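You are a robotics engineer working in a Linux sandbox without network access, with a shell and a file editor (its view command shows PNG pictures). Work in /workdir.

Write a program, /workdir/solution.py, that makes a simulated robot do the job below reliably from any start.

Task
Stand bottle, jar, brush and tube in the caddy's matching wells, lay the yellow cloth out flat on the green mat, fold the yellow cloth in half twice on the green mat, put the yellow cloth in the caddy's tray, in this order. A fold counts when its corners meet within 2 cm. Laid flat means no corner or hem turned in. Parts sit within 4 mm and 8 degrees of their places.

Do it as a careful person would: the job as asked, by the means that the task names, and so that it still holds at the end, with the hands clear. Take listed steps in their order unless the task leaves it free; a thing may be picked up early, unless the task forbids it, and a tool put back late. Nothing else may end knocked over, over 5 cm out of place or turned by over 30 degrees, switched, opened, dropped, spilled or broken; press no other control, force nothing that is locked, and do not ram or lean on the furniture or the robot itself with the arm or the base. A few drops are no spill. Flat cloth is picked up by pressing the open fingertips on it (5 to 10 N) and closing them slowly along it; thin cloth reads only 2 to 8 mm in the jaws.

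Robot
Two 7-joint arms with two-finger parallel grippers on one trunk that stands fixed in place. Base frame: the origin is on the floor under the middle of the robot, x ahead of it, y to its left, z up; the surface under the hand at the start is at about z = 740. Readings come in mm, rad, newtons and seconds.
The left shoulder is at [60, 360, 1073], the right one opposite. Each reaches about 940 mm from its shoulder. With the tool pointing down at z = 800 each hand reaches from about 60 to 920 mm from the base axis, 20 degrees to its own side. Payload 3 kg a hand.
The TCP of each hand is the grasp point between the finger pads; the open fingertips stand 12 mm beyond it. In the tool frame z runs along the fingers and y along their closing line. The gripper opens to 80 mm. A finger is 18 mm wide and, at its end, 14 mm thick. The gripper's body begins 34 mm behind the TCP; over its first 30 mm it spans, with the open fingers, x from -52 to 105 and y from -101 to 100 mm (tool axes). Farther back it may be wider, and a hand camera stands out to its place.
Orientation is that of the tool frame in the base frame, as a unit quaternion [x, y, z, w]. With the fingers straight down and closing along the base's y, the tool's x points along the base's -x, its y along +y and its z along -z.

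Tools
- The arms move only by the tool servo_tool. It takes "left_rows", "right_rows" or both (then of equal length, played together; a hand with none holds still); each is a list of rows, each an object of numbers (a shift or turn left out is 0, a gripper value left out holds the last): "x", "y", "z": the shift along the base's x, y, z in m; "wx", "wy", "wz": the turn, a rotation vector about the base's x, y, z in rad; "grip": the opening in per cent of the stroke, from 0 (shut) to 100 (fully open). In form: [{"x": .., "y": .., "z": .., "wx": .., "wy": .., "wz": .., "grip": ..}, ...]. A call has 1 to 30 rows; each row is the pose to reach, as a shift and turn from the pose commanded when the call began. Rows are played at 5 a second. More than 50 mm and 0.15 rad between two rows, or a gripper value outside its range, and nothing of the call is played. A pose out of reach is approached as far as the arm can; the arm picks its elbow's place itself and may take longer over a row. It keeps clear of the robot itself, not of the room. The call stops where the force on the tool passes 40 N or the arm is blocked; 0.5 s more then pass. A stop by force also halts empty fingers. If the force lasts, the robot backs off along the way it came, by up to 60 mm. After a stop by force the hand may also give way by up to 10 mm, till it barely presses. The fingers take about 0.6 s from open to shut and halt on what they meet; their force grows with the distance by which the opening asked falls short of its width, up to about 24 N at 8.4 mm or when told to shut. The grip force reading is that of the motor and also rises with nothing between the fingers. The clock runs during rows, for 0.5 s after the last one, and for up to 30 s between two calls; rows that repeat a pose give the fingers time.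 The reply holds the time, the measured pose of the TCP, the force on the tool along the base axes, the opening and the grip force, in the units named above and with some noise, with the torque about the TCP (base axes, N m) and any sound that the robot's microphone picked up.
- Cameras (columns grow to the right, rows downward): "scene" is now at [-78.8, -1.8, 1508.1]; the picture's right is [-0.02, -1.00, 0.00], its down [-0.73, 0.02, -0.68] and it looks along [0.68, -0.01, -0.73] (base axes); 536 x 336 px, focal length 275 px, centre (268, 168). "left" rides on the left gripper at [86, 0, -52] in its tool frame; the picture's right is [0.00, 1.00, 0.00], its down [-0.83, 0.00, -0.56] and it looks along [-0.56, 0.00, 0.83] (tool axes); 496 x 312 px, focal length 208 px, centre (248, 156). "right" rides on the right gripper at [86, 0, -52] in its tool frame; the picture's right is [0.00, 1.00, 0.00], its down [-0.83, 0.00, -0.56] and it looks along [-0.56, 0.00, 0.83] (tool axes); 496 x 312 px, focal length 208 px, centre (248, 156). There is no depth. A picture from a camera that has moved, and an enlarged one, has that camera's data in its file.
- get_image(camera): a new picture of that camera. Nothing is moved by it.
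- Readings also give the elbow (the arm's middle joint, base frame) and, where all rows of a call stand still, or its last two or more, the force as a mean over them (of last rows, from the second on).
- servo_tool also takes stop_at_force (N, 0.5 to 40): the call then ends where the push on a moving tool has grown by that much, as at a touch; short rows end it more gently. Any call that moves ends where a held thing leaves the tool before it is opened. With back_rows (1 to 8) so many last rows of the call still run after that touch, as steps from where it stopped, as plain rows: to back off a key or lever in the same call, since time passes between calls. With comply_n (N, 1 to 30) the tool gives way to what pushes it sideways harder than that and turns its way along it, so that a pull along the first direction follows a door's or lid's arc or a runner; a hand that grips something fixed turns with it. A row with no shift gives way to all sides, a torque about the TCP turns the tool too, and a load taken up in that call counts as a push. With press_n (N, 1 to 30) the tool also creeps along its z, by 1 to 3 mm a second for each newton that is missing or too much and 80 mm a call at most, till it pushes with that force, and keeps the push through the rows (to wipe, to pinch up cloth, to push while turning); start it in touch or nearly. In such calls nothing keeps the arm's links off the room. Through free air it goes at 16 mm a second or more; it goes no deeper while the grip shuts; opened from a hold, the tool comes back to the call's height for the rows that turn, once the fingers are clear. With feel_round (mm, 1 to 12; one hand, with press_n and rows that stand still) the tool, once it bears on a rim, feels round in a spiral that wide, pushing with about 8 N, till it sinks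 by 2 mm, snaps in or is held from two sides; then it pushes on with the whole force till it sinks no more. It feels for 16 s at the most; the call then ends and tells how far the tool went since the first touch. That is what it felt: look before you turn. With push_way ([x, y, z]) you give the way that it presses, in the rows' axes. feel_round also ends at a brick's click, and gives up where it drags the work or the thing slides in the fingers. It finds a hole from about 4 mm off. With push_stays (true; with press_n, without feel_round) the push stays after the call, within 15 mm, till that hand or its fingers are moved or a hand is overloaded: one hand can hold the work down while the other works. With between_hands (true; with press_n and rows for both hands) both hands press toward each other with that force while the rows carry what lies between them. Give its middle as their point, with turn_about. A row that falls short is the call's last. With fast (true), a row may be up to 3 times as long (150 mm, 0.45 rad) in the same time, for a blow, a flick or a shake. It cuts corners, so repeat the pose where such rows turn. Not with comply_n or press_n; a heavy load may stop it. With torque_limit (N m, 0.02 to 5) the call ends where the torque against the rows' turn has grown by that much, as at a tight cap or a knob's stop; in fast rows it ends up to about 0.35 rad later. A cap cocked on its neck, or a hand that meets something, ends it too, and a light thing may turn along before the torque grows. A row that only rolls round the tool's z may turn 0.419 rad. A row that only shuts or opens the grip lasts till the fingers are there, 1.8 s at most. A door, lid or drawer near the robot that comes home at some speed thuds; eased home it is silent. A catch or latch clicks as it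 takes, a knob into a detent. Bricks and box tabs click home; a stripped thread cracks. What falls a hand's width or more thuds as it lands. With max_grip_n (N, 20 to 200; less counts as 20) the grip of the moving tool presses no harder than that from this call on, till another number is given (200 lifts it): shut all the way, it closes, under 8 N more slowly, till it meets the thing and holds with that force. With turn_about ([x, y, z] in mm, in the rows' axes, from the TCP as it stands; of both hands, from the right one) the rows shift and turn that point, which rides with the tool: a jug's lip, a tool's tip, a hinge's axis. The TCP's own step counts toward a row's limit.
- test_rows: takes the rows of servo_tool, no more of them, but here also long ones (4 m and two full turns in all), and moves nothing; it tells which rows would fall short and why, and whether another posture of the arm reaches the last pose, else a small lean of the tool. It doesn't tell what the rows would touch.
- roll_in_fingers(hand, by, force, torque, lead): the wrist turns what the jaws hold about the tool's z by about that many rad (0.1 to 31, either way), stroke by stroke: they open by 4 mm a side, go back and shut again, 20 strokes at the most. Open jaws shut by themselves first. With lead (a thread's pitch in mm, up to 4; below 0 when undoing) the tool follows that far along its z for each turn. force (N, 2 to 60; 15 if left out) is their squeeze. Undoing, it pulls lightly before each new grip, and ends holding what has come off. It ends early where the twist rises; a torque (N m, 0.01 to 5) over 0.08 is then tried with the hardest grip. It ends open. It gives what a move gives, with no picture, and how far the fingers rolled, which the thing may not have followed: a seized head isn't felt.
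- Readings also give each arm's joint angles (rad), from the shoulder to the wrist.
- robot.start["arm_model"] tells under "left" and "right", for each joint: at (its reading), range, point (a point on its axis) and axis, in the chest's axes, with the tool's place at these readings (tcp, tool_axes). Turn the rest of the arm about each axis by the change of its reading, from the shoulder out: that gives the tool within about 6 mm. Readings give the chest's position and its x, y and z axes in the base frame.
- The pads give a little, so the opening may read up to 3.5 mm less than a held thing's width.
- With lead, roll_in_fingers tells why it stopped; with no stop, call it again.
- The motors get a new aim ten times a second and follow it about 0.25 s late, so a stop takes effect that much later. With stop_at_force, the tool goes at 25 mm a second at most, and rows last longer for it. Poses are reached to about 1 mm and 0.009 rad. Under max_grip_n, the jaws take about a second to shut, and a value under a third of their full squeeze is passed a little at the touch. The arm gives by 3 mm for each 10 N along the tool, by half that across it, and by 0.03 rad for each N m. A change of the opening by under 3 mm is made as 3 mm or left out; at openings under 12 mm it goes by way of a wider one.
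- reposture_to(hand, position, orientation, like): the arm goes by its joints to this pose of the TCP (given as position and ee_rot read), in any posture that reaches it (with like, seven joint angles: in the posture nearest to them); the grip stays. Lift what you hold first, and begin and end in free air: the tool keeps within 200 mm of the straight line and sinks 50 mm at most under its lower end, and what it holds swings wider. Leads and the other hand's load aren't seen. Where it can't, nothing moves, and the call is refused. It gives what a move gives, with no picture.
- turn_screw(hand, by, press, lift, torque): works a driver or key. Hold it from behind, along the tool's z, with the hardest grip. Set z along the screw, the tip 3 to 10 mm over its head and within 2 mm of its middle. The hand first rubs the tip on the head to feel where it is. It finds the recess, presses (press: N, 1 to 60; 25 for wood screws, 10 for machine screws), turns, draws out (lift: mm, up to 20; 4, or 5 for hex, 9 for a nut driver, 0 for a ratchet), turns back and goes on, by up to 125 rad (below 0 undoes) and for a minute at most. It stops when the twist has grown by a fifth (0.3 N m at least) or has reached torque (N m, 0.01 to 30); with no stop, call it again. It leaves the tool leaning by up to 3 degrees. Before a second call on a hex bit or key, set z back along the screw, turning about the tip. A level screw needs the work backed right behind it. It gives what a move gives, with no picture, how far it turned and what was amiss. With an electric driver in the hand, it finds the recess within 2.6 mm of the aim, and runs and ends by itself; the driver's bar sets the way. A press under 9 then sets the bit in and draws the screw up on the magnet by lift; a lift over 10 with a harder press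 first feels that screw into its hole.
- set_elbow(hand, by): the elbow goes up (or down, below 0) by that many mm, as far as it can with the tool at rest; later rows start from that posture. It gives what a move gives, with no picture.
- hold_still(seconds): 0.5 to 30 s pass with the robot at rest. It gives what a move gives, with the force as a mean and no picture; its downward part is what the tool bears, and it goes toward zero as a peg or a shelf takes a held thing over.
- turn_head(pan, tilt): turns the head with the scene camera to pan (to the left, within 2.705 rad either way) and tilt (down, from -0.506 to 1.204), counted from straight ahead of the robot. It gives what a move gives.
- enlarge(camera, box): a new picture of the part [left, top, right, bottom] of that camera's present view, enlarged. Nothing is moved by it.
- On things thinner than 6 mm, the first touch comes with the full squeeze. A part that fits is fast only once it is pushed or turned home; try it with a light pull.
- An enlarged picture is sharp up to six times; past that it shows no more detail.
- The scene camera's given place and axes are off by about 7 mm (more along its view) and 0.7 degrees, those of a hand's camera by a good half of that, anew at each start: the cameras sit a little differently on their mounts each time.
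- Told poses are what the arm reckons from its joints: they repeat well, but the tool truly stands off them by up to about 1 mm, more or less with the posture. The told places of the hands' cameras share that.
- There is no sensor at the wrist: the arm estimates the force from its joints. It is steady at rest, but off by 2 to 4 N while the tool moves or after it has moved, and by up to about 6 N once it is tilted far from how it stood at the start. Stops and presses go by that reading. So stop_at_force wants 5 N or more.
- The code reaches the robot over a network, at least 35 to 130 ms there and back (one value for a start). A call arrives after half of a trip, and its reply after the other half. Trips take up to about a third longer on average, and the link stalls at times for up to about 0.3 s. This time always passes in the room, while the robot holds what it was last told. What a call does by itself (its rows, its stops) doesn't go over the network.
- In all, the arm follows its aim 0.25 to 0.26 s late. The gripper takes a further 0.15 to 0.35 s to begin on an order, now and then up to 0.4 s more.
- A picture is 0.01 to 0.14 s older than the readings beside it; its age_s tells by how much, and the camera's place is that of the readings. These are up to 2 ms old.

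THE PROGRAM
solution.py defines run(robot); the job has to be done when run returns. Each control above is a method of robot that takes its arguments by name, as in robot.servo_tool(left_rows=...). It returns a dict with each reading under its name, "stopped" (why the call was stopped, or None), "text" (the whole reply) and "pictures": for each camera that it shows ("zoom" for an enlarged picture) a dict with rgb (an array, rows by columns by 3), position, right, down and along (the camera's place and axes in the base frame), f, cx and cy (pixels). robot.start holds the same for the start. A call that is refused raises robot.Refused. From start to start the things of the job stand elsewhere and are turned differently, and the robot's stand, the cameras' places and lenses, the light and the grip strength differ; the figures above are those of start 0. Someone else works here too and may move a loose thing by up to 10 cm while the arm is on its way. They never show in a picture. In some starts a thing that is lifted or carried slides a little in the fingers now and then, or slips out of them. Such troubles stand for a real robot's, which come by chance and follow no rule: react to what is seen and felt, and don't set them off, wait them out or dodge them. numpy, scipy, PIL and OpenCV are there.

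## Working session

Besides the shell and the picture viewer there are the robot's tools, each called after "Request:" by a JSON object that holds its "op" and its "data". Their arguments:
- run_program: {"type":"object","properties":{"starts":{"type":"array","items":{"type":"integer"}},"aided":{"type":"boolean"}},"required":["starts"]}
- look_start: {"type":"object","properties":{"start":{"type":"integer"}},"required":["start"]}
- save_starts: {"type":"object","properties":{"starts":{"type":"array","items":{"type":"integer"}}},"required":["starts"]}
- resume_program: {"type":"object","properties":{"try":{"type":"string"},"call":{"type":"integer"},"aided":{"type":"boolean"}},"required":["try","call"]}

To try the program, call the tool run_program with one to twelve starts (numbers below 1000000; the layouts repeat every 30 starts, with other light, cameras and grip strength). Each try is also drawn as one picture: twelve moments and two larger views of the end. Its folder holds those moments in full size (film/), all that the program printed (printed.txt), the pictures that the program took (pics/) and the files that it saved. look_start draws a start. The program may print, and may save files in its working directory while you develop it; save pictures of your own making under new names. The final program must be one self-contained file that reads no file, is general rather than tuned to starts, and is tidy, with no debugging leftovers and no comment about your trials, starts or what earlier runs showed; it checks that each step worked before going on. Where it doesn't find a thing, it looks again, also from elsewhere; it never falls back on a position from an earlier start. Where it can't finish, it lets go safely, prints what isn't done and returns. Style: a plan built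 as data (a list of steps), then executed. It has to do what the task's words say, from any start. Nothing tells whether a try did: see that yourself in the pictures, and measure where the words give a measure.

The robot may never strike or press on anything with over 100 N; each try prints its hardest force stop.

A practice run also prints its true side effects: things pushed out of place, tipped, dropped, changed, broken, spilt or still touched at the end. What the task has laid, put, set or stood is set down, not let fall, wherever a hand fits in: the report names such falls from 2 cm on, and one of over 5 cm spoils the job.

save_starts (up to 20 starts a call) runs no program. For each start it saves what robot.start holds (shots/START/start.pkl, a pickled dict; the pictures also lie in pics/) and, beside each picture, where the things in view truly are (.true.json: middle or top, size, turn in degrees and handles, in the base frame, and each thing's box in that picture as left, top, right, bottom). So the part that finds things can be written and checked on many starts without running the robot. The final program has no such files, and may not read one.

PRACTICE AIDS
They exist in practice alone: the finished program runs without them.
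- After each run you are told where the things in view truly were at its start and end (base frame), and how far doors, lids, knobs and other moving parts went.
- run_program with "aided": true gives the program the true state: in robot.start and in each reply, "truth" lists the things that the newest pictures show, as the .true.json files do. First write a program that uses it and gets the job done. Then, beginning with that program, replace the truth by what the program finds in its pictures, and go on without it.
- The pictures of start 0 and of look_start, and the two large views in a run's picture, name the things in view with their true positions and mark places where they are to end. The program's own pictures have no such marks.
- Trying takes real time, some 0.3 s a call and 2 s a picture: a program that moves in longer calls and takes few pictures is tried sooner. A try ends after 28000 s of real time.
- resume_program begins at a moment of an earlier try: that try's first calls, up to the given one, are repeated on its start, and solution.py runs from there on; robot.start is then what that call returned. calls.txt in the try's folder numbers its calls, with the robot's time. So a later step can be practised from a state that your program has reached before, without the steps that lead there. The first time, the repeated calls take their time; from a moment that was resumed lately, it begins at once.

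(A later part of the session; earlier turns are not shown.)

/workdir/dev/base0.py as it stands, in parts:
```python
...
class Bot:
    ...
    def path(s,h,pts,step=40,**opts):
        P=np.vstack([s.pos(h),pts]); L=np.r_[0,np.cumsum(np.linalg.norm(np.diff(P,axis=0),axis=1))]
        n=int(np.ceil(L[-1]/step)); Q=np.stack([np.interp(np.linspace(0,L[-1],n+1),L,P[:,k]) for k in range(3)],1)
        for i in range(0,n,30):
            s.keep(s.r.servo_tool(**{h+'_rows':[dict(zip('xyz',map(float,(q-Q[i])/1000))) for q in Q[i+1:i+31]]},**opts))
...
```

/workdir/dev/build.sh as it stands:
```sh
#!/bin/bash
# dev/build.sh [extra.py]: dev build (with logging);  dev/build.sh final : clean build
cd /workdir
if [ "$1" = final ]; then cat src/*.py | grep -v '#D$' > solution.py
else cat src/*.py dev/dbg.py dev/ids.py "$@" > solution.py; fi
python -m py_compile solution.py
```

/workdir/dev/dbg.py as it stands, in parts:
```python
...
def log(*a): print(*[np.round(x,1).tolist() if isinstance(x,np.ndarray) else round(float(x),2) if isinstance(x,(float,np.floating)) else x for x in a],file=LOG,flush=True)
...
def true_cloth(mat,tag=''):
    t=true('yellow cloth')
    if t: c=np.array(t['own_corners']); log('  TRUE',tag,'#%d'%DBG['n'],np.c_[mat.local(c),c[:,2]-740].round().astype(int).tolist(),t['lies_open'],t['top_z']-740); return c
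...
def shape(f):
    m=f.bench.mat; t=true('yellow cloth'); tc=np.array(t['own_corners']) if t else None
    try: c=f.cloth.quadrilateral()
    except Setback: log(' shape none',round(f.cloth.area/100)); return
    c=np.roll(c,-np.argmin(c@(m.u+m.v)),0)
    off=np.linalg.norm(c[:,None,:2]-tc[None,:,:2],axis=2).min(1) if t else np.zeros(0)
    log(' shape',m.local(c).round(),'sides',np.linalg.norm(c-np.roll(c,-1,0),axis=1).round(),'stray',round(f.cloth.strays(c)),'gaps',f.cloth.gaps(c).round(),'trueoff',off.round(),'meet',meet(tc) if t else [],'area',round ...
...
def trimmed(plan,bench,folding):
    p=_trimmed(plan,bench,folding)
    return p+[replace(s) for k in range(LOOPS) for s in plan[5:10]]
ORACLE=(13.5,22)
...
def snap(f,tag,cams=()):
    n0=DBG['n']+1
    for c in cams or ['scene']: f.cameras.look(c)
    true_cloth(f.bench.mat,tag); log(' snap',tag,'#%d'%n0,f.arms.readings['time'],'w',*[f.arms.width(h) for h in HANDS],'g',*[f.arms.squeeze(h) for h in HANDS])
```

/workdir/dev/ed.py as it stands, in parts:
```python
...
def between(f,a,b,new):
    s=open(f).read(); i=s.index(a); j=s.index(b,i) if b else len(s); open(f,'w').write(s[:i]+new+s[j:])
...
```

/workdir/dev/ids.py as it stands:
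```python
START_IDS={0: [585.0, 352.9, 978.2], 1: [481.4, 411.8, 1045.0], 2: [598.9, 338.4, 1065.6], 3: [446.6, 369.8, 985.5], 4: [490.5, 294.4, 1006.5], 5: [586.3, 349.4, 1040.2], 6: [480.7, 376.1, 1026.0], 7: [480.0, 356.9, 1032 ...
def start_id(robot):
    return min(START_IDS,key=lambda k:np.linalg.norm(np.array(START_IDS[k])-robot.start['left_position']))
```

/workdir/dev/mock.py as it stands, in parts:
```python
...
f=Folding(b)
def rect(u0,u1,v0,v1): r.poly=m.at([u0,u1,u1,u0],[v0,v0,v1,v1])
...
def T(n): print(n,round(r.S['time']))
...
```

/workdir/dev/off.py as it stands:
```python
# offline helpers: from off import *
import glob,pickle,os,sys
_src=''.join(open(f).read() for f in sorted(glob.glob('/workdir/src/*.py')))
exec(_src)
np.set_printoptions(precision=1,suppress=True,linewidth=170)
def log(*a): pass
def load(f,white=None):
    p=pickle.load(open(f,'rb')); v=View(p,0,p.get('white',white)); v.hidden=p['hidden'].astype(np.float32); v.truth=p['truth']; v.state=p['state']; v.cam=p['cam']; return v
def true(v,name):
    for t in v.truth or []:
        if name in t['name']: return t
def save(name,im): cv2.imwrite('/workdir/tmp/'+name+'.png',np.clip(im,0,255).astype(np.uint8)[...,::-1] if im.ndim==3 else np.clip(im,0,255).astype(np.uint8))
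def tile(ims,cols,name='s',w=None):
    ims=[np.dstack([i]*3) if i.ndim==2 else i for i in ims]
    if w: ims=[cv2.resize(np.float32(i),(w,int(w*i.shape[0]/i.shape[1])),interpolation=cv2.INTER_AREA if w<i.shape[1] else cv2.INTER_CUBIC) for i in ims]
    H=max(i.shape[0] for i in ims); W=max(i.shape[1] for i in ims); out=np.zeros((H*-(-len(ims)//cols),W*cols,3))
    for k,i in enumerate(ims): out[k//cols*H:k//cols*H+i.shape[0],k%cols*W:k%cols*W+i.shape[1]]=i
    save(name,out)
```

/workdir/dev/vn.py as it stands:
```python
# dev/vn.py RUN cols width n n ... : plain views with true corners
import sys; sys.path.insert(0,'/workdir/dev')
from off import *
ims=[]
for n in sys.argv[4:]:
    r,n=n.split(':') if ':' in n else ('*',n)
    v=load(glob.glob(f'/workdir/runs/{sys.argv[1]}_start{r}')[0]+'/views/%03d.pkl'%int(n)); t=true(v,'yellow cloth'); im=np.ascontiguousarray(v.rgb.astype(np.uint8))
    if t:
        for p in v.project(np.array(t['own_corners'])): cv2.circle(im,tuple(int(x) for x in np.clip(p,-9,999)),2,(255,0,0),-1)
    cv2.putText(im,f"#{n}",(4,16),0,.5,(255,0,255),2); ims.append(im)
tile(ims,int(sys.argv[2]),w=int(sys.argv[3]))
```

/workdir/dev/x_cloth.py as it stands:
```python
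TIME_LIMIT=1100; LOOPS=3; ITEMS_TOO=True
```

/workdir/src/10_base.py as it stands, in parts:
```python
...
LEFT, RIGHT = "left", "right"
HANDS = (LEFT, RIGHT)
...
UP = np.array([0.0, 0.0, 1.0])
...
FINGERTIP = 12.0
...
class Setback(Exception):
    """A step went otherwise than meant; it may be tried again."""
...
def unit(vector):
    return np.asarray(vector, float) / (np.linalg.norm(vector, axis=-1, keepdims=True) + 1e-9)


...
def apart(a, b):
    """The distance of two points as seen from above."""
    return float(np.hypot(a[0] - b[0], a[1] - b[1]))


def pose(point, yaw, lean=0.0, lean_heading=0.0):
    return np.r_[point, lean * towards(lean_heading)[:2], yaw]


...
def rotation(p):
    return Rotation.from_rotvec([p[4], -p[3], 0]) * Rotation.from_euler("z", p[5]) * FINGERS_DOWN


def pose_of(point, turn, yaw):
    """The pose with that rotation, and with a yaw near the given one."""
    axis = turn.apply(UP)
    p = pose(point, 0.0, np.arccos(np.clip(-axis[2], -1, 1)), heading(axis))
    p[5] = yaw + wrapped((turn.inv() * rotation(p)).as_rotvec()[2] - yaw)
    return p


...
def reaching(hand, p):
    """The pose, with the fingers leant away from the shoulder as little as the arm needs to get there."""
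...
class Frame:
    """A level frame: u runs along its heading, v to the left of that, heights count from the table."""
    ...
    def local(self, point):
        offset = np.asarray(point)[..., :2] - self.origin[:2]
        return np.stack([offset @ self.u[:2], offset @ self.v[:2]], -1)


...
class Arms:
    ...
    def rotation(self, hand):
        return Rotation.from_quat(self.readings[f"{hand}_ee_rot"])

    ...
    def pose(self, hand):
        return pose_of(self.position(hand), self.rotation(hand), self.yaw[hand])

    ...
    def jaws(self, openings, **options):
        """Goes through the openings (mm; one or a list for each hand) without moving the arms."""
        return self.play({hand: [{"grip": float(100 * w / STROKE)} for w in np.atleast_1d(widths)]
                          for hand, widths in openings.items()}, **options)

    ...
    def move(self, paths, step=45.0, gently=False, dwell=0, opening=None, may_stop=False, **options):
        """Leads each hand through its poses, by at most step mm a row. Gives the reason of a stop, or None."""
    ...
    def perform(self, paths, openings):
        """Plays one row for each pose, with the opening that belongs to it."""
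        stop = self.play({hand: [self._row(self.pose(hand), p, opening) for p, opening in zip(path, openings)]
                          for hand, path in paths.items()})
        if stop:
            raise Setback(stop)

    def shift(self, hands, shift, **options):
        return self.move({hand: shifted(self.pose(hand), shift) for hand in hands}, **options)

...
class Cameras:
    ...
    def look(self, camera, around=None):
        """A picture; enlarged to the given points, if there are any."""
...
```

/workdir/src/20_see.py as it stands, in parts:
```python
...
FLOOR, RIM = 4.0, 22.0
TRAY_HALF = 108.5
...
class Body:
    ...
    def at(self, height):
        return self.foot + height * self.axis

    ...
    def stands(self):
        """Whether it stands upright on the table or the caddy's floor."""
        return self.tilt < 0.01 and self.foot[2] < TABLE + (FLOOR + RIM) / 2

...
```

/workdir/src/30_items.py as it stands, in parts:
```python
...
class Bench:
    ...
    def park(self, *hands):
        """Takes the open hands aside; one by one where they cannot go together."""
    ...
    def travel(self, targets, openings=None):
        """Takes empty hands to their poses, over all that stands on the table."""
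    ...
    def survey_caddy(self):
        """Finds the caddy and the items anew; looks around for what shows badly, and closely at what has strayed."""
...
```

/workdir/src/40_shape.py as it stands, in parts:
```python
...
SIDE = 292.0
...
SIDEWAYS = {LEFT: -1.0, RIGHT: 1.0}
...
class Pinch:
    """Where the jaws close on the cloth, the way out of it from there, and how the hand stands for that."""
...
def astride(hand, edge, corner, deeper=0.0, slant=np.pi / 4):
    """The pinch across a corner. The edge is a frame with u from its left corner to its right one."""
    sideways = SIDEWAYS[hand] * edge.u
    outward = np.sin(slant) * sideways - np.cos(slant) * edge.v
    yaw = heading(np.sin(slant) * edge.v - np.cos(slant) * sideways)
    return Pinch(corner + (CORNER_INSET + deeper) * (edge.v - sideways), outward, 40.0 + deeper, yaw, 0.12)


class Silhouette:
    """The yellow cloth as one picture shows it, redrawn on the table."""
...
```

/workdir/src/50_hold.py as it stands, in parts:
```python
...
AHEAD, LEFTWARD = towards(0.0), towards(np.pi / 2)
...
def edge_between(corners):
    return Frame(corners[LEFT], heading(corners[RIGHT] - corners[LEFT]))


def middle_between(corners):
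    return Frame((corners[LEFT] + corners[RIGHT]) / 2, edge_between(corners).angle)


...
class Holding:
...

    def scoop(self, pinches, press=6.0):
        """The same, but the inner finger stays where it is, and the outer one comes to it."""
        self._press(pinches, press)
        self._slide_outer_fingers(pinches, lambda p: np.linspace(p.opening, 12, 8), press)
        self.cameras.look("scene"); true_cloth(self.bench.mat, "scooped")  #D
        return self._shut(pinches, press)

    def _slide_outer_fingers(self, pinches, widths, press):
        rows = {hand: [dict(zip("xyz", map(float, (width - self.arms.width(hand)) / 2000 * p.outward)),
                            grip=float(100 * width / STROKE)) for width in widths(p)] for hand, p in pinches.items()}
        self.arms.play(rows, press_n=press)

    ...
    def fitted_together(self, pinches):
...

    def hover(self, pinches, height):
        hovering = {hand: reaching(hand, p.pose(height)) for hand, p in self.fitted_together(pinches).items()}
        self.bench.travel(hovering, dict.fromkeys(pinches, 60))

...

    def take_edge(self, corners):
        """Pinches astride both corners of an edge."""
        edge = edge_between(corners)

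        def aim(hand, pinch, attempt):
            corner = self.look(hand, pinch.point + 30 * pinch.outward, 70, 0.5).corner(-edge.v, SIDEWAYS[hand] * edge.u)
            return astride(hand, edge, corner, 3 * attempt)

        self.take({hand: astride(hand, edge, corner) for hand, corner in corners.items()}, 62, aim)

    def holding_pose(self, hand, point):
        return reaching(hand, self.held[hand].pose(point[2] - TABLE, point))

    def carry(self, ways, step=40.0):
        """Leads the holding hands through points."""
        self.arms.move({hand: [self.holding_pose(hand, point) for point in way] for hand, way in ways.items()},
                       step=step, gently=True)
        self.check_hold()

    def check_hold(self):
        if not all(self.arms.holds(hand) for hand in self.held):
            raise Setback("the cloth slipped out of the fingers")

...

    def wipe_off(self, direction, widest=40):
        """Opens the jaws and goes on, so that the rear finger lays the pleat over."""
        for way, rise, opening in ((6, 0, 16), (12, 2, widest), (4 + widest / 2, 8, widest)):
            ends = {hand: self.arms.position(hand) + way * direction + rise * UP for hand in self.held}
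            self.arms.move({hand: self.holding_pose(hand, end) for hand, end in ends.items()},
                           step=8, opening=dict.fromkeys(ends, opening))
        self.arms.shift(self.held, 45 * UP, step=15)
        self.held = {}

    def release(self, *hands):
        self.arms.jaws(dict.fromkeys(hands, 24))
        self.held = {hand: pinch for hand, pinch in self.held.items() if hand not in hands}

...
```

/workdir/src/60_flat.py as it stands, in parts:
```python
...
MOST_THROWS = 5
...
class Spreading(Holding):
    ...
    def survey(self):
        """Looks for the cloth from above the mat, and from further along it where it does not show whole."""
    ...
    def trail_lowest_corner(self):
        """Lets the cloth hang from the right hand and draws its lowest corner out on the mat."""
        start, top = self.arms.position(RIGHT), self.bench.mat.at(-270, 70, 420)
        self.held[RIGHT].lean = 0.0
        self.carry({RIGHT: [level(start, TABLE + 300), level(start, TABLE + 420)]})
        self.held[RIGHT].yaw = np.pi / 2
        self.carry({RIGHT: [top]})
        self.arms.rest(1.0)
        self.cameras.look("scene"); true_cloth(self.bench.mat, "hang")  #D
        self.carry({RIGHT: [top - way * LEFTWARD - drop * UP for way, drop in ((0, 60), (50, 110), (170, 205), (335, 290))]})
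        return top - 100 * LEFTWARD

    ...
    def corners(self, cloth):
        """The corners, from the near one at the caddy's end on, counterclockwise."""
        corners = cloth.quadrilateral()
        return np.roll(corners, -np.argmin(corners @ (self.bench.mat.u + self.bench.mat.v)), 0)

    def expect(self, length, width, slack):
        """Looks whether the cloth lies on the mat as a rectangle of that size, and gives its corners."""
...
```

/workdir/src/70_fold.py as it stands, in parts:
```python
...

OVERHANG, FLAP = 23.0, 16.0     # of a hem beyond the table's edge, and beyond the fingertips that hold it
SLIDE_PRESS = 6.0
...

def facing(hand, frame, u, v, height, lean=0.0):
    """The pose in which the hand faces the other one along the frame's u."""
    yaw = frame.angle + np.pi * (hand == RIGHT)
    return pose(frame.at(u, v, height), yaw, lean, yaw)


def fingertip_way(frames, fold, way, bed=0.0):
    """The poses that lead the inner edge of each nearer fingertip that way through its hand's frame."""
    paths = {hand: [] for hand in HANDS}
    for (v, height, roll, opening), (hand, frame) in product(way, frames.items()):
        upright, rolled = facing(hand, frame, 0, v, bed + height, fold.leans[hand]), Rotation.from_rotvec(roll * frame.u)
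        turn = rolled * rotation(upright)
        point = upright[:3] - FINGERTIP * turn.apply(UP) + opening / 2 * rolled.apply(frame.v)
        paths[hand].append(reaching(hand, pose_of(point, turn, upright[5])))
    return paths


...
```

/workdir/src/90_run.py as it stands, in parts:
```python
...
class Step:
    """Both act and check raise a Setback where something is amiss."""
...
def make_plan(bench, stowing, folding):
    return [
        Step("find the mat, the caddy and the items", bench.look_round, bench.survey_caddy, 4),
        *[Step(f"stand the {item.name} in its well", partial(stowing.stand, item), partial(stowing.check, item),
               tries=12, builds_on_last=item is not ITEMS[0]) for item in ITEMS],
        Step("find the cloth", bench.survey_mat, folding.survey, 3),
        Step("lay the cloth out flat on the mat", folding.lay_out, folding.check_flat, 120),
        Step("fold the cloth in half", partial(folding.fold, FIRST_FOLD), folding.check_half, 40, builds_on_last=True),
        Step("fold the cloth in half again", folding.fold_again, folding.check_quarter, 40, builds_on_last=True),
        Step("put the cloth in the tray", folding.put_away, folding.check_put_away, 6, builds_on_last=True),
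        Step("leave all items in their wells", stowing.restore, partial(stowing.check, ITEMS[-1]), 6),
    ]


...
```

```bash
cd /workdir && grep -n -B9 -A2 "#113 " runs/054_start17/log.txt | cut -c1-170 | head -30; echo; grep -n -B8 -A3 "#74 " runs/054_start24/log.txt | cut -c1-170|head -30; python dev/vn.py 054 3 520 17:111 17:112 17:113 24:72 24:73 24:74
```

```text
296- stretch 804.0 276.33
297-  TRUE preside #108 [[67, -68, 71], [-78, 55, 226], [-72, -1, 247], [139, -177, 277]] 0.19 303.0
298-  TRUE survey #110 [[-45, -51, 7], [-203, 173, 1], [-113, 57, 1], [-206, -175, 7]] 0.48 29.0
299- shape [[-215.0, -187.0], [-49.0, -74.0], [-195.0, 201.0], [-248.0, -90.0]] sides [202.0, 312.0, 296.0, 103.0] stray 25 gaps [13.0, 15.0, 27.0, 7.0] trueoff [15.0, 24
300-SETBACK 821.8 lay the cloth out flat : the sides of the cloth measure 103, 202, 296, 312 mm ['check_flat', 'expect']
301-ACT spread
302-  TRUE pinched #111 [[-32, -64, 2], [-191, 163, 1], [-109, 48, 1], [-202, -181, 7]] 0.47 27.0
303- pinch right 834.7 [-92.6, -99.0] 42.0 lean 0.0 z 14.4 w 1.8 24.1 OK
304-  TRUE hang #112 [[-249, 154, 335], [-310, 100, 105], [-239, 24, 100], [-281, 94, 304]] 0.13 422.0
305:  TRUE take_tip #113 [[7, -86, 38], [-212, 12, 2], [-162, -49, 1], [-20, -121, 23]] 0.27 132.0
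306- tip [-203.6, -40.0] 65 212
307-  TRUE take_tip #114 [[8, -87, 37], [-212, 12, 2], [-162, -49, 1], [-20, -121, 23]] 0.27 132.0

184- unwound right 481.0 [-0.2, 0.0, 0.6, 2.1, -0.0, 1.1, -0.3]
185-  TRUE survey #71 [[-201, -211, 1], [-5, -144, 4], [21, -86, 3], [-273, -78, 2]] 0.57 30.0
186- shape [[-198.0, -209.0], [33.0, -132.0], [-10.0, 36.0], [-286.0, -8.0]] sides [243.0, 172.0, 279.0, 219.0] stray 17 gaps [1.0, 4.0, 7.0, 10.0] trueoff [4.0, 40.0, 12
187-SETBACK 481.0 lay the cloth out flat : the sides of the cloth measure 172, 219, 243, 279 mm ['check_flat', 'expect']
188-ACT spread
189-  TRUE pinched #72 [[-212, -206, 12], [-35, -156, 4], [-7, -95, 2], [-288, -105, 1]] 0.51 28.0
190- pinch right 493.6 [-221.6, -145.3] 42.0 lean 0.0 z 14.2 w 2.3 25.8 OK
191-  TRUE hang #73 [[-268, 27, 363], [-274, 73, 129], [-267, 81, 95], [-274, 91, 387]] 0.13 417.0
192:  TRUE take_tip #74 [[-42, -214, 78], [-146, -49, 2], [-242, -12, 1], [-19, -146, 1]] 0.31 127.0
193- tip [-216.2, 8.1] 77 253
194-  TRUE take_tip #75 [[-42, -214, 78], [-146, -49, 2], [-242, -12, 1], [-19, -146, 1]] 0.31 127.0
195- tip [-216.3, 5.8] 77 251
```

View /workdir/tmp/s.png

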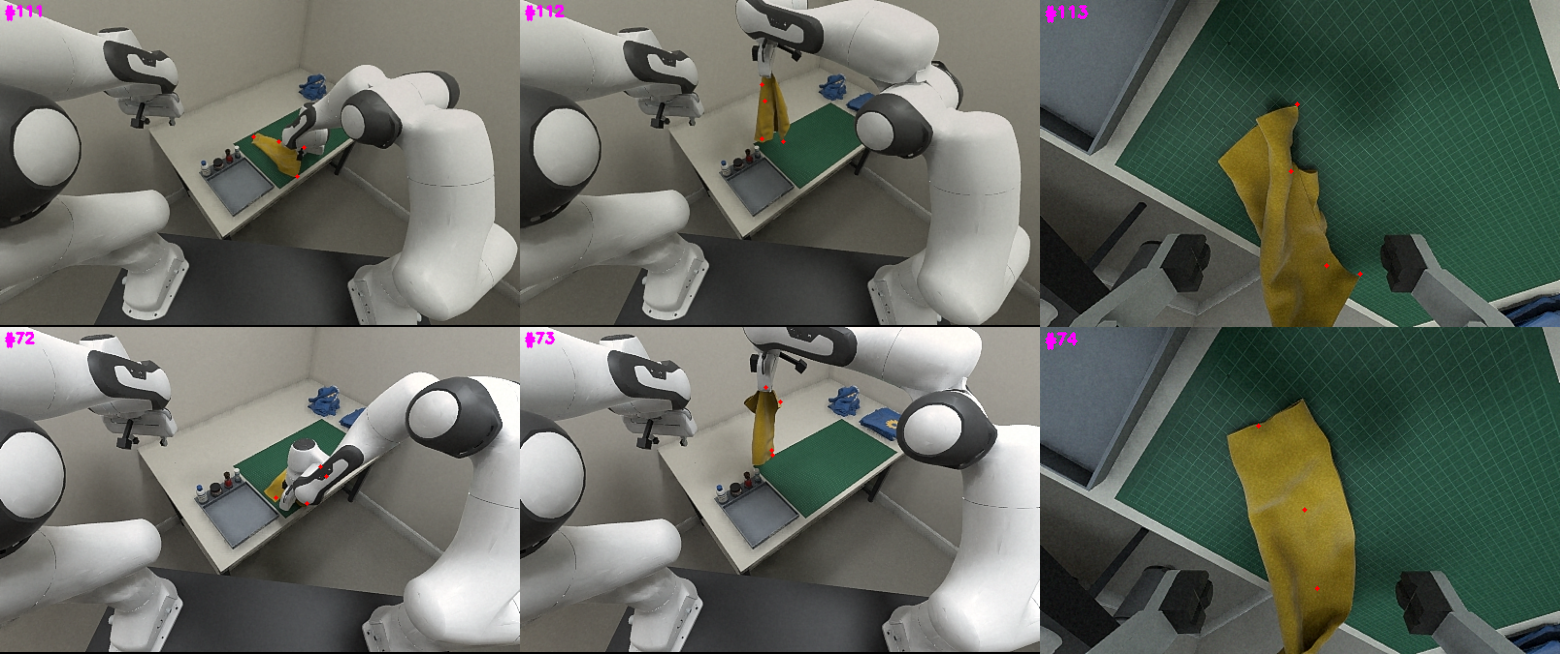

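```bash
cd /workdir && cat > /tmp/t.py <<'EOF'
import sys; sys.path.insert(0,'/workdir/dev')
from off import *
for s,r in ((17,range(104,115)),(24,range(62,76))):
    for n in r:
        p=pickle.load(open(f'/workdir/runs/054_start{s}/views/%03d.pkl'%n,'rb')); t=[t for t in p['truth'] or [] if 'tube' in t['name']]
        print(s,n,p['cam'],p['state']['time'],t and (t[0]['centre'],t[0]['tilt']))
EOF
python /tmp/t.py; awk '$1>492 && $1<509' runs/054_start24/trace.txt | cut -c1-200; grep -n "" runs/054_start24/calls.txt | awk -F'[ :]+' '$3>498 && $3<509' | head; ls runs/054_start24/
```

```text
17 104 scene 777.4 ([576.0, 187.0, 778.0], 0)
17 105 right 786.9 ([576.0, 187.0, 778.0], 0)
17 106 right 788.2 ([576.0, 187.0, 778.0], 0)
17 107 scene 796.6 ([576.0, 187.0, 778.0], 0)
17 108 scene 805.6 ([576.0, 187.0, 778.0], 0)
17 109 right 821.8 ([576.0, 187.0, 778.0], 0)
17 110 right 821.8 ([576.0, 187.0, 778.0], 0)
17 111 scene 834.7 ([576.0, 187.0, 778.0], 0)
17 112 scene 843.7 ([576.0, 187.0, 778.0], 0)
17 113 left 850.7 ([577.0, 179.0, 780.0], 16)
17 114 left 852.4 ([577.0, 179.0, 780.0], 16)
24 62 right 452.7 ([577.0, 188.0, 778.0], 0)
24 63 right 452.7 ([577.0, 188.0, 778.0], 0)
24 64 left 458.1 ([577.0, 188.0, 778.0], 0)
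24 65 right 458.1 ([577.0, 188.0, 778.0], 0)
24 66 right 466.2 ([577.0, 188.0, 778.0], 0)
24 67 right 466.2 ([577.0, 188.0, 778.0], 0)
24 68 left 472.7 ([577.0, 188.0, 778.0], 0)
24 69 right 472.7 ([577.0, 188.0, 778.0], 0)
24 70 right 481.0 ([577.0, 188.0, 778.0], 0)
24 71 right 481.0 ([577.0, 188.0, 778.0], 0)
24 72 scene 493.6 ([577.0, 188.0, 778.0], 0)
24 73 scene 500.8 ([577.0, 188.0, 778.0], 0)
24 74 left 507.6 ([581.0, 180.0, 780.0], 16)
24 75 left 508.9 ([581.0, 180.0, 780.0], 16)
492.7 2  r [496.3, -59.9, 760.7] F[-1.2, 0.0, 0.8] w2.3 g25.9 
493.6 2 {'max_grip_n': 200} r [496.3, -59.9, 760.7] F[-1.1, 0.1, 0.8] w2.3 g25.8 
496.9 13  r [496.8, -60.7, 1159.6] F[-1.0, -0.1, -1.9] w2.3 g25.6 
499.2 9  r [613.7, 126.1, 1160.0] F[-1.4, 0.4, -1.4] w2.3 g25.5 
504.4 15  r [614.4, -208.9, 869.8] F[-0.1, 1.2, -0.7] w2.3 g26.2 
507.6 13  l [614.4, 26.3, 889.6] F[1.7, -1.2, -1.2] w79.6 g0.0 
508.9 3  l [608.3, 44.0, 810.6] F[0.6, 0.3, 0.0] w79.6 g0.0 
290:290 499.2 s servo_tool
291:291 500.8 s hold_still
292:292 500.8 s get_image
293:293 504.4 s servo_tool
294:294 507.6 s servo_tool
295:295 507.6 s get_image
296:296 508.9 s servo_tool
297:297 508.9 s get_image
calls.txt
film
film.png
log.txt
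pics
printed.txt
solution.py
trace.txt
views
```

```bash
cd /workdir && for s in 0 1 2 3 6 7 8 11 14 17 20 24; do grep -B1 TEXT runs/054_start$s/log.txt | grep -v '^--' | cut -c1-60,95-170 | sed "s/^/$s: /"; done; awk '$1>855 && $1<864' runs/054_start14/trace.txt | cut -c1-200
```

```text
0:   TRUE preflick #170 [[-228, -78, 315], [-196, -66, 26], [24315.0
0: TEXT 1048.8 right hand out of reach, approached as far as thould meet the other arm; short by 45.0 mm and 0.0 rad)
0:  pinch left 1134.4 [-121.3, -120.8] 40 lean 0.33 z 17.2 w 3.
0: TEXT 1136.2 left hand out of reach, approached as far as theuld meet the other arm; short by 35.0 mm and 0.07 rad)
2:   TRUE preflick #63 [[-235, -86, 295], [-252, -60, 33], [-11 305.0
2: TEXT 419.1 left hand out of reach, approached as far as the ld meet the other arm; short by 64.0 mm and 0.0 rad)
3:  stroke left [-191.9, -6.9] [-301.0, -7.0] 120 -0.12 [-49.9,
3: TEXT 1006.3 left hand out of reach, approached as far as theuld meet the other arm; short by 9.0 mm and 0.0 rad)
3: TEXT 1007.1 left hand out of reach, approached as far as theuld meet the other arm; short by 6.0 mm and 0.0 rad)
7:  stroke left [-231.6, -19.0] [-295.4, -22.3] 78 -0.12 [-45.9
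7: TEXT 1060.1 left hand out of reach, approached as far as theuld meet the other arm; short by 7.0 mm and 0.0 rad)
7: TEXT 1061.2 left hand out of reach, approached as far as theuld meet the other arm; short by 7.0 mm and 0.0 rad)
7:  stroke left [-261.3, 49.9] [-268.6, 97.7] 76 -0.36 [-232.8,
7: TEXT 1064.1 left hand out of reach, approached as far as theuld meet the other arm; short by 6.0 mm and 0.052 rad)
8:  stroke left [-193.8, -124.7] [-299.7, -128.0] 106 0.0 [-26.
8: TEXT 1043.5 left hand out of reach, approached as far as thewould meet the other arm; short by 10.0 mm and 0.0 rad)
8: TEXT 1045.7 left hand out of reach, approached as far as theuld meet the other arm; short by 7.0 mm and 0.0 rad)
14:  snap slid #154 861.3 w 80.0 79.8 g 0.1 0.0
14: TEXT 862.7 left hand out of reach, approached as far as the ld meet the other arm; short by 14.0 mm and 0.035 rad)
17:  stroke left [-193.4, -10.2] [-301.4, -8.1] 108 -0.24 [-33.2
17: TEXT 694.8 left hand out of reach, approached as far as the ould meet the other arm; short by 4.0 mm and 0.0 rad)
17: TEXT 695.9 left hand out of reach, approached as far as the ld meet the other arm; short by 6.0 mm and 0.0 rad)
20:  pinch left 687.5 [-131.1, -111.4] 40 lean 0.24 z 15.1 w 2.0
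20: TEXT 689.0 left hand out of reach, approached as far as the ld meet the other arm; short by 23.0 mm and 0.07 rad)
24:  stroke left [-205.2, -9.8] [-297.8, -14.7] 102 -0.36 [-29.4
24: TEXT 395.7 left hand out of reach, approached as far as the ld meet the other arm; short by 6.0 mm and 0.0 rad)
24: TEXT 396.5 left hand out of reach, approached as far as the ld meet the other arm; short by 4.0 mm and 0.0 rad)
856.1 3 {'stop_at_force': 15} l [620.0, -116.1, 764.0] F[0.6, 0.2, -0.2] w80.0 g0.1 r [690.9, -188.2, 764.2] F[1.0, 0.1, 3.3] w79.8 g0.0 
857.9 6 {'press_n': 6.0} l [622.4, -118.1, 756.0] F[-1.8, 1.0, 5.3] w80.0 g0.1 r [690.2, -186.8, 760.5] F[-0.9, 1.1, 1.5] w79.8 g0.0 
860.1 8 {'press_n': 6.0} l [580.0, -135.6, 755.6] F[2.7, 3.2, 10.5] w80.0 g0.0 r [648.0, -204.7, 756.2] F[2.3, 1.3, 7.4] w79.6 g0.1 
861.3 3  l [578.2, -135.0, 790.3] F[-0.3, 0.3, -0.8] w80.0 g0.1 r [647.2, -204.6, 794.8] F[0.5, -0.7, 0.3] w79.8 g0.0 
862.7 11  l [570.6, -141.9, 795.1] F[-1.8, 0.8, -0.3] w60.1 g0.1 r [632.0, -222.7, 802.5] F[-0.1, 1.1, 1.6] w59.6 g0.0 
```

```bash
cd /workdir && cat > /tmp/e.py <<'EOF'
import sys; sys.path.insert(0,'/workdir/dev'); from ed import *
between(G,'OVERHANG, FLAP =','def facing','''SLIDE_PRESS, SLIDE_OPENING = 6.0, 60.0

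# Ways of the nearer fingertip of each hand, as (v, height, roll, opening). These count from the table's edge.
BEFORE_THE_EDGE = [(-50, 70, 0.2, 70), (-50, 10, 1.0, 70), (-48, -32, 1.0, 70)]
UNDER_THE_HEM = [(-7, -32, 1.0, 70)]
CLOSING = [(-5, 3, 1.0, opening) for opening in (70, 59, 48, 36, 24, 14, 8, 3, 0, 0)]
RAISING = [(-5, 55, 0.6, 0), (-5, 150, 0.25, 0), (22, 143, 0.0, 0)]
LIFTING_OFF = [(-5, 55, 0.6, 0), (15, 110, 0.3, 0), (50, 185, 0.0, 0)]

# These count from where the hem is set down. As the jaws open, the flap that they held is stroked flat.
FORWARDS = [(-45, 52, -0.2, 0), (0, 6, -0.25, 0)]
STROKING_FORWARDS = [(-3, 6, -0.25, 10), (-6, 7, -0.125, 22), (-8, 10, 0, 36), (-8, 17, 0, 46), (-8, 17, 0, 46),
                     (-1, 16, 0, 46), (6, 13, 0, 46), (12, 9, 0, 46), (19, 5, 0, 46)]
BACKWARDS = [(100, 175, 0.0, 0), (100, 130, 0.0, 0), (50, 60, 0.15, 0), (0, 6, 0.25, 0)]
STROKING_BACKWARDS = [(-7, 5, 0.25, 10), (-16, 6, 0.125, 22), (-24, 10, 0, 30), (-24, 18, 0, 30), (-24, 18, 0, 30),
                      (-31, 17, 0, 30), (-37, 14, 0, 30), (-43, 10, 0, 30)]

# Ways of the cloth's middle over the mat, as (u, v, turn).
STRIP_TURN = [(-138, -70, -0.26), (-138, -58, -0.52), (-140, -48, -0.79), (-145, -42, -1.05), (-152, -38, -1.31),
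              (-160, -34, -np.pi / 2)]
PACKET_TURN = [(-160, -85, -0.8), (-160, -100, -np.pi / 2)]


@dataclass(frozen=True)
class Hem:
    """How the hands take a hem at the table's edge, and lay it down."""
    lane: float         # where its middle is along the mat
    overhang: float
    insets: dict        # of the hands from its ends
    leans: dict         # of the hands, apart
    bed: float          # the height of what it is laid on
    short: float        # by how much the fingertips stay short of where it is to lie


SINGLE_HEM = Hem(-147.0, 24.0, {LEFT: 14.0, RIGHT: 14.0}, {LEFT: 0.0, RIGHT: 0.0}, 3.0, 12.0)
DOUBLE_HEM = Hem(-160.0, 26.0, {LEFT: 10.0, RIGHT: 14.0}, {LEFT: 0.21, RIGHT: 0.33}, 8.0, 19.0)
FOURFOLD_HEM = replace(DOUBLE_HEM, overhang=27.0, bed=10.0)
LEAST_HALF_HEM = 72.0


''')
between(G,'def fingertip_way',None,'''def fingertip_way(frames, hem, way, bed=0.0):
    """The poses that lead the inner edge of each nearer fingertip that way through its hand's frame."""
    paths = {hand: [] for hand in HANDS}
    for (v, height, roll, opening), (hand, frame) in product(way, frames.items()):
        upright, rolled = facing(hand, frame, 0, v, bed + height, hem.leans[hand]), Rotation.from_rotvec(roll * frame.u)
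        turn = rolled * rotation(upright)
        point = upright[:3] - FINGERTIP * turn.apply(UP) + opening / 2 * rolled.apply(frame.v)
        paths[hand].append(reaching(hand, pose_of(point, turn, upright[5])))
    return paths


def openings_of(way):
    return [opening for *_, opening in way]


class Folding(Spreading):
    """Slides the near hem over the table's edge, takes it there by its faces and lays it where it belongs."""

    def slide(self, frames, stands):
        """Presses the open fingertips on the cloth, each hand at its (u, v, lean), and moves from frame to frame."""
        def poses(frame, height=None):
            return {hand: reaching(hand, facing(hand, frame, u, v, height or self.arms.height(hand), lean))
                    for hand, (u, v, lean) in stands.items()}

        self.bench.travel(poses(frames[0], 50), dict.fromkeys(stands, SLIDE_OPENING))
        self.arms.move(poses(frames[0], 24), step=8, stop_at_force=15, may_stop=True)
        self.arms.jaws(dict.fromkeys(stands, [SLIDE_OPENING] * 6), press_n=SLIDE_PRESS)
        self.arms.move({hand: [poses(frame)[hand] for frame in frames[1:]] for hand in stands},
                       step=10, gently=True, press_n=SLIDE_PRESS)
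        log(" slid", [self.arms.height(h).round(1).item() for h in stands], [self.arms.force(h).tolist() for h in stands])  #D
        self.arms.shift(stands, 40 * UP, step=15)
        snap(self, "slid")  #D

    def turn(self, way, stands):
        """Turns the folded cloth by a quarter, clockwise."""
        mat, (a, b, c, d) = self.bench.mat, self.corners(self.cloth)
        start = middle_between({LEFT: (a + d) / 2, RIGHT: (b + c) / 2})
        self.slide([start, *(Frame(mat.at(u, v), mat.angle + turn) for u, v, turn in way)], stands)

    def turn_strip(self):
        a, b, _, d = self.corners(self.cloth)
        if apart(a, b) > apart(a, d):
            self.turn(STRIP_TURN, {LEFT: (-98, 0, 0.12), RIGHT: (98, 0, 0.12)})

    def turn_packet(self):
        self.turn(PACKET_TURN, {RIGHT: (0, 0, 0.0)})

    def find_ends(self, hem, ends):
        """From close by: the ends of the near hem, and the v of the table's edge."""
        middle, half = middle_between(ends), max(apart(*ends.values()) / 2, LEAST_HALF_HEM)
        self.bench.travel({hand: reaching(hand, facing(hand, middle, SIDEWAYS[hand] * (half - hem.insets[hand]),
                                                       15, 90, hem.leans[hand])) for hand in HANDS})
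        views = {hand: self.cameras.look(hand) for hand in HANDS}
        ends = {hand: Silhouette(views[hand], end, 80, 0.5, hem.bed).corner(-middle.v, SIDEWAYS[hand] * middle.u)
                for hand, end in ends.items()}
        log(" hem", self.bench.mat.local(list(ends.values()))); true_cloth(self.bench.mat, "hem")  #D
        return ends, find_brink(views.values(), self.bench.mat, self.bench.mat_half)

    def take_at_edge(self, hem):
        """Ends with the near hem in both hands. Gives for each of them its frame on the table's edge."""
        mat, ends = self.bench.mat, dict(zip(HANDS, self.corners(self.cloth)))
        for _ in range(3):
            ends, brink = self.find_ends(hem, ends)
            edge, half = Frame(mat.at(hem.lane, brink), mat.angle), max(apart(*ends.values()) / 2, LEAST_HALF_HEM)
            places = {hand: SIDEWAYS[hand] * (half - hem.insets[hand]) for hand in HANDS}
            self.slide([middle_between(ends), Frame(edge.at(0, -hem.overhang), edge.angle)],
                       {hand: (u, 88, hem.leans[hand]) for hand, u in places.items()})
            frames = {hand: Frame(edge.at(u, 0), edge.angle) for hand, u in places.items()}
            if self.grip(hem, frames):
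                return frames
            ends = {hand: edge.at(SIDEWAYS[hand] * half, -hem.overhang) for hand in HANDS}
        raise Setback("the hem could not be gripped")

    def grip(self, hem, frames):
        """Takes the overhanging hem from below and above. Where a hand misses it, both leave it as it lay."""
        way = partial(fingertip_way, frames, hem)
        self.arms.move(way(BEFORE_THE_EDGE), step=25, opening=dict.fromkeys(HANDS, openings_of(CLOSING)[0]))
        self.arms.move(way(UNDER_THE_HEM), step=12, stop_at_force=15)
        self.arms.move(way(CLOSING[:1]), step=8)
        self.arms.perform(way(CLOSING[1:]), openings_of(CLOSING[1:]))
        for force in (20, 200):
            self.arms.jaws(dict.fromkeys(HANDS, 0), max_grip_n=force)
        snap(self, "shut", HANDS)  #D
        if all(map(self.arms.holds, HANDS)):
            self.held = {hand: Pinch(frame.origin, -frame.v, 0.0, self.arms.yaw[hand]) for hand, frame in frames.items()}
            return True
        self.arms.perform(way(CLOSING[::-1]), openings_of(CLOSING[::-1]))
        self.arms.move(way(UNDER_THE_HEM + BEFORE_THE_EDGE[::-1]), step=15)
        return False

    def lay_down(self, hem, frames, lowering, stroking):
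        way = partial(fingertip_way, frames, hem, bed=hem.bed)
        self.arms.move(way(lowering), step=12, gently=True)
        snap(self, "down", HANDS)  #D
        self.check_hold()
        self.arms.perform(way(stroking), openings_of(stroking))
        self.held = {}
        self.arms.jaws(dict.fromkeys(HANDS, openings_of(stroking)[-1:] * 6), press_n=SLIDE_PRESS)
        self.arms.shift(HANDS, 45 * UP, step=15)
        snap(self, "folded", HANDS)  #D

    def fold(self, hem):
        """Lifts the near hem, looks where the far corners have come to lie, and lays it on them."""
        self.throws, self.last = MOST_THROWS, None
        frames, far = self.take_at_edge(hem), {}
        self.arms.move(fingertip_way(frames, hem, RAISING), step=15, gently=True)
        self.check_hold()
        for hand, frame in frames.items():
            cloth = Silhouette(self.cameras.look(hand), frame.at(0, 175), 110, 0.5, hem.bed)
            far[hand] = frame.local(cloth.corner(frame.v, SIDEWAYS[hand] * frame.u))
            log(" far", hand, self.bench.mat.local(frame.at(*far[hand]))); true_cloth(self.bench.mat, "apex")  #D
        aside = np.mean([far[hand][0] - SIDEWAYS[hand] * hem.insets[hand] for hand in HANDS])
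        aims = {hand: Frame(frame.at(aside, far[hand][1] - hem.short), frame.angle) for hand, frame in frames.items()}
        self.lay_down(hem, aims, FORWARDS, STROKING_FORWARDS)

    def put_away(self):
        """Carries the packet by its open side, so that its layers stay together, and lays it in the tray."""
        self.bench.survey_caddy()
        self.bench.park(LEFT)
        tray, frames = self.bench.caddy, self.take_at_edge(FOURFOLD_HEM)
        self.arms.move(fingertip_way(frames, FOURFOLD_HEM, LIFTING_OFF), step=15, gently=True)
        self.check_hold()
        snap(self, "apex")  #D
        half = apart(*(frame.origin for frame in frames.values())) / 2
        aims = {hand: Frame(tray.at(SIDEWAYS[hand] * half, -43), tray.angle) for hand in HANDS}
        self.lay_down(FOURFOLD_HEM, aims, BACKWARDS, STROKING_BACKWARDS)

    def check_half(self):
        self.expect(SIDE, SIDE / 2, 24)

    def check_quarter(self):
        self.expect(SIDE / 2, SIDE / 2, 28)

    def check_put_away(self):
        tray = self.bench.caddy
        self.bench.park(*HANDS)
        self.bench.travel({LEFT: pose(tray.at(0, -20, 240), tray.angle + np.pi / 2)})
        rough = Silhouette(self.cameras.look(LEFT), tray.origin, 300, height=FLOOR + 4)
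        margins = rough.outline + 30 * unit(rough.outline - rough.middle)
        self.cloth = Silhouette(self.cameras.look(LEFT, margins), rough.middle, 300, height=FLOOR + 4)
        true_cloth(tray, "intray"); shape(self); log(" tray", tray.local(self.cloth.outline).min(0), tray.local(self.cloth.outline).max(0))  #D
        if np.abs(tray.local(self.cloth.outline)).max() > TRAY_HALF:
            raise Setback("the cloth does not lie within the tray")


''')
between(K,'    def scoop(self','    def _slide_outer_fingers','')
between(K,'    def wipe_off(','    def release(','')
between(K,'    def hover(self','    def take_edge(','')
between(K,'    def take_edge(','    def holding_pose','''    def take_edge(self, corners):
        """Hovers over both corners of an edge, aims anew from there and pinches across them; again after a miss."""
        edge = edge_between(corners)
        pinches = {hand: astride(hand, edge, corner) for hand, corner in corners.items()}
        for attempt in range(4):
            hovering = {hand: reaching(hand, p.pose(62)) for hand, p in self.fitted_together(pinches).items()}
            self.bench.travel(hovering, dict.fromkeys(pinches, 60))
            aimed = {}
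            for hand, pinch in pinches.items():
                corner = self.look(hand, pinch.point + 30 * pinch.outward, 70, 0.5).corner(-edge.v, SIDEWAYS[hand] * edge.u)
                aimed[hand] = astride(hand, edge, corner, 3 * attempt)
                if apart(aimed[hand].point, pinch.point) > 35:
                    raise Setback("the cloth is no longer where it lay")
            pinches = {hand: aimed[hand] for hand in self.pinch(self.fitted_together(aimed))}
            if not pinches:
                return
        raise Setback("the cloth could not be pinched up")

''')
between(R,'        Step("fold the cloth in half", ','        Step("put the cloth','''        Step("fold the cloth in half", partial(folding.fold, SINGLE_HEM), folding.check_half, 40, builds_on_last=True),
        Step("turn the strip", folding.turn_strip, folding.check_half, 40, builds_on_last=True),
        Step("fold the cloth in half again", partial(folding.fold, DOUBLE_HEM), folding.check_quarter, 40, builds_on_last=True),
        Step("turn the packet", folding.turn_packet, folding.check_quarter, 40, builds_on_last=True),
''')
sub(F,'self.bench.mat.at(-270, 70, 420)','self.bench.mat.at(-242, 42, 420)')
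sub(F,'((0, 60), (50, 110), (170, 205), (335, 290))','((0, 60), (15, 105), (130, 205), (295, 290))'); sub(F,'return top - 100 * LEFTWARD','return top - 60 * LEFTWARD')
sub('/workdir/dev/dbg.py','for s in plan[5:10]]','for s in plan[5:12]]')
EOF
python /tmp/e.py; cat > dev/mock_script.py <<'EOF'
DBG['bench']=b
r.reposture_to=lambda **k: dict(r.S)
b.survey_caddy=lambda:None
find_brink=lambda *a:-205.
b.park(*HANDS)
def hook(name,fn):
    old=getattr(f,name)
    def new(*a,**k): out=old(*a,**k); fn(*a); return out
    setattr(f,name,new)
hook('grip',lambda hem,fr: rect(*((-293,-1) if hem is SINGLE_HEM else (-233,-87)),-207,-30))
rect(-271,21,-148,144); f.survey(); f.fold(SINGLE_HEM); T('fold1'); rect(-293,-1,-156,-10); f.check_half()
f.turn_strip(); rect(-233,-87,-180,112); f.check_half(); f.fold(DOUBLE_HEM); T('fold2'); rect(-233,-87,-160,-14); f.check_quarter(); f.turn_packet(); rect(-233,-87,-173,-27); f.check_quarter(); f.put_away(); T('tray'); rect(-508,-362,-127,19); f.check_put_away(); f.survey()
EOF
dev/build.sh dev/x_cloth.py && for d in "0 0" "0 70" "-35 106" "-70 70"; do echo "== $d"; python dev/mock.py $d 2>&1 | tail -12; done; grep -n "FOLD2\|half again" runs/054_start2/log.txt | tail -2; grep -n " 99[5-7]\.[0-9] s" runs/054_start2/calls.txt
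```

```text
== 0 0
fold1 39
  ! ['<module>', 'fold', 'take_at_edge', 'slide', 'move'] gap 34 room 3 []
  ! ['<module>', 'fold', 'take_at_edge', 'slide', 'shift', 'move'] gap 34 room 3 []
fold2 99
  ! ['<module>', 'put_away', 'take_at_edge', 'slide', 'move'] gap 36 room 3 []
  ! ['<module>', 'put_away', 'take_at_edge', 'slide', 'shift', 'move'] gap 36 room 3 []
  ! ['<module>', 'put_away', 'lay_down', 'shift', 'move'] gap 50 room 2 []
tray 159
== 0 70
fold1 39
  ! ['<module>', 'fold', 'take_at_edge', 'slide', 'move'] gap 40 room 3 []
  ! ['<module>', 'fold', 'take_at_edge', 'slide', 'shift', 'move'] gap 40 room 3 []
fold2 99
  ! ['<module>', 'put_away', 'take_at_edge', 'slide', 'move'] gap 43 room 3 []
  ! ['<module>', 'put_away', 'take_at_edge', 'slide', 'shift', 'move'] gap 43 room 3 []
  ! ['<module>', 'put_away', 'lay_down', 'shift', 'move'] gap 50 room 2 []
tray 159
== -35 106
fold1 39
  ! ['<module>', 'fold', 'take_at_edge', 'slide', 'move'] gap 40 room 3 []
  ! ['<module>', 'fold', 'take_at_edge', 'slide', 'shift', 'move'] gap 40 room 3 []
fold2 100
  ! ['<module>', 'put_away', 'take_at_edge', 'slide', 'move'] gap 43 room 3 []
  ! ['<module>', 'put_away', 'take_at_edge', 'slide', 'shift', 'move'] gap 43 room 3 []
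  ! ['<module>', 'put_away', 'lay_down', 'shift', 'move'] gap 50 room 3 []
tray 160
== -70 70
fold1 39
  ! ['<module>', 'fold', 'take_at_edge', 'slide', 'move'] gap 40 room 3 []
  ! ['<module>', 'fold', 'take_at_edge', 'slide', 'shift', 'move'] gap 40 room 3 []
fold2 99
  ! ['<module>', 'put_away', 'take_at_edge', 'slide', 'move'] gap 43 room 3 []
  ! ['<module>', 'put_away', 'take_at_edge', 'slide', 'shift', 'move'] gap 43 room 3 []
  ! ['<module>', 'put_away', 'lay_down', 'shift', 'move'] gap 50 room 2 []
tray 159
335:DONE 996.4 fold the cloth in half again
589:589 996.4 s reposture_to
590:590 996.5 s get_image
591:591 996.9 s get_image
592:592 997.0 s enlarge
```

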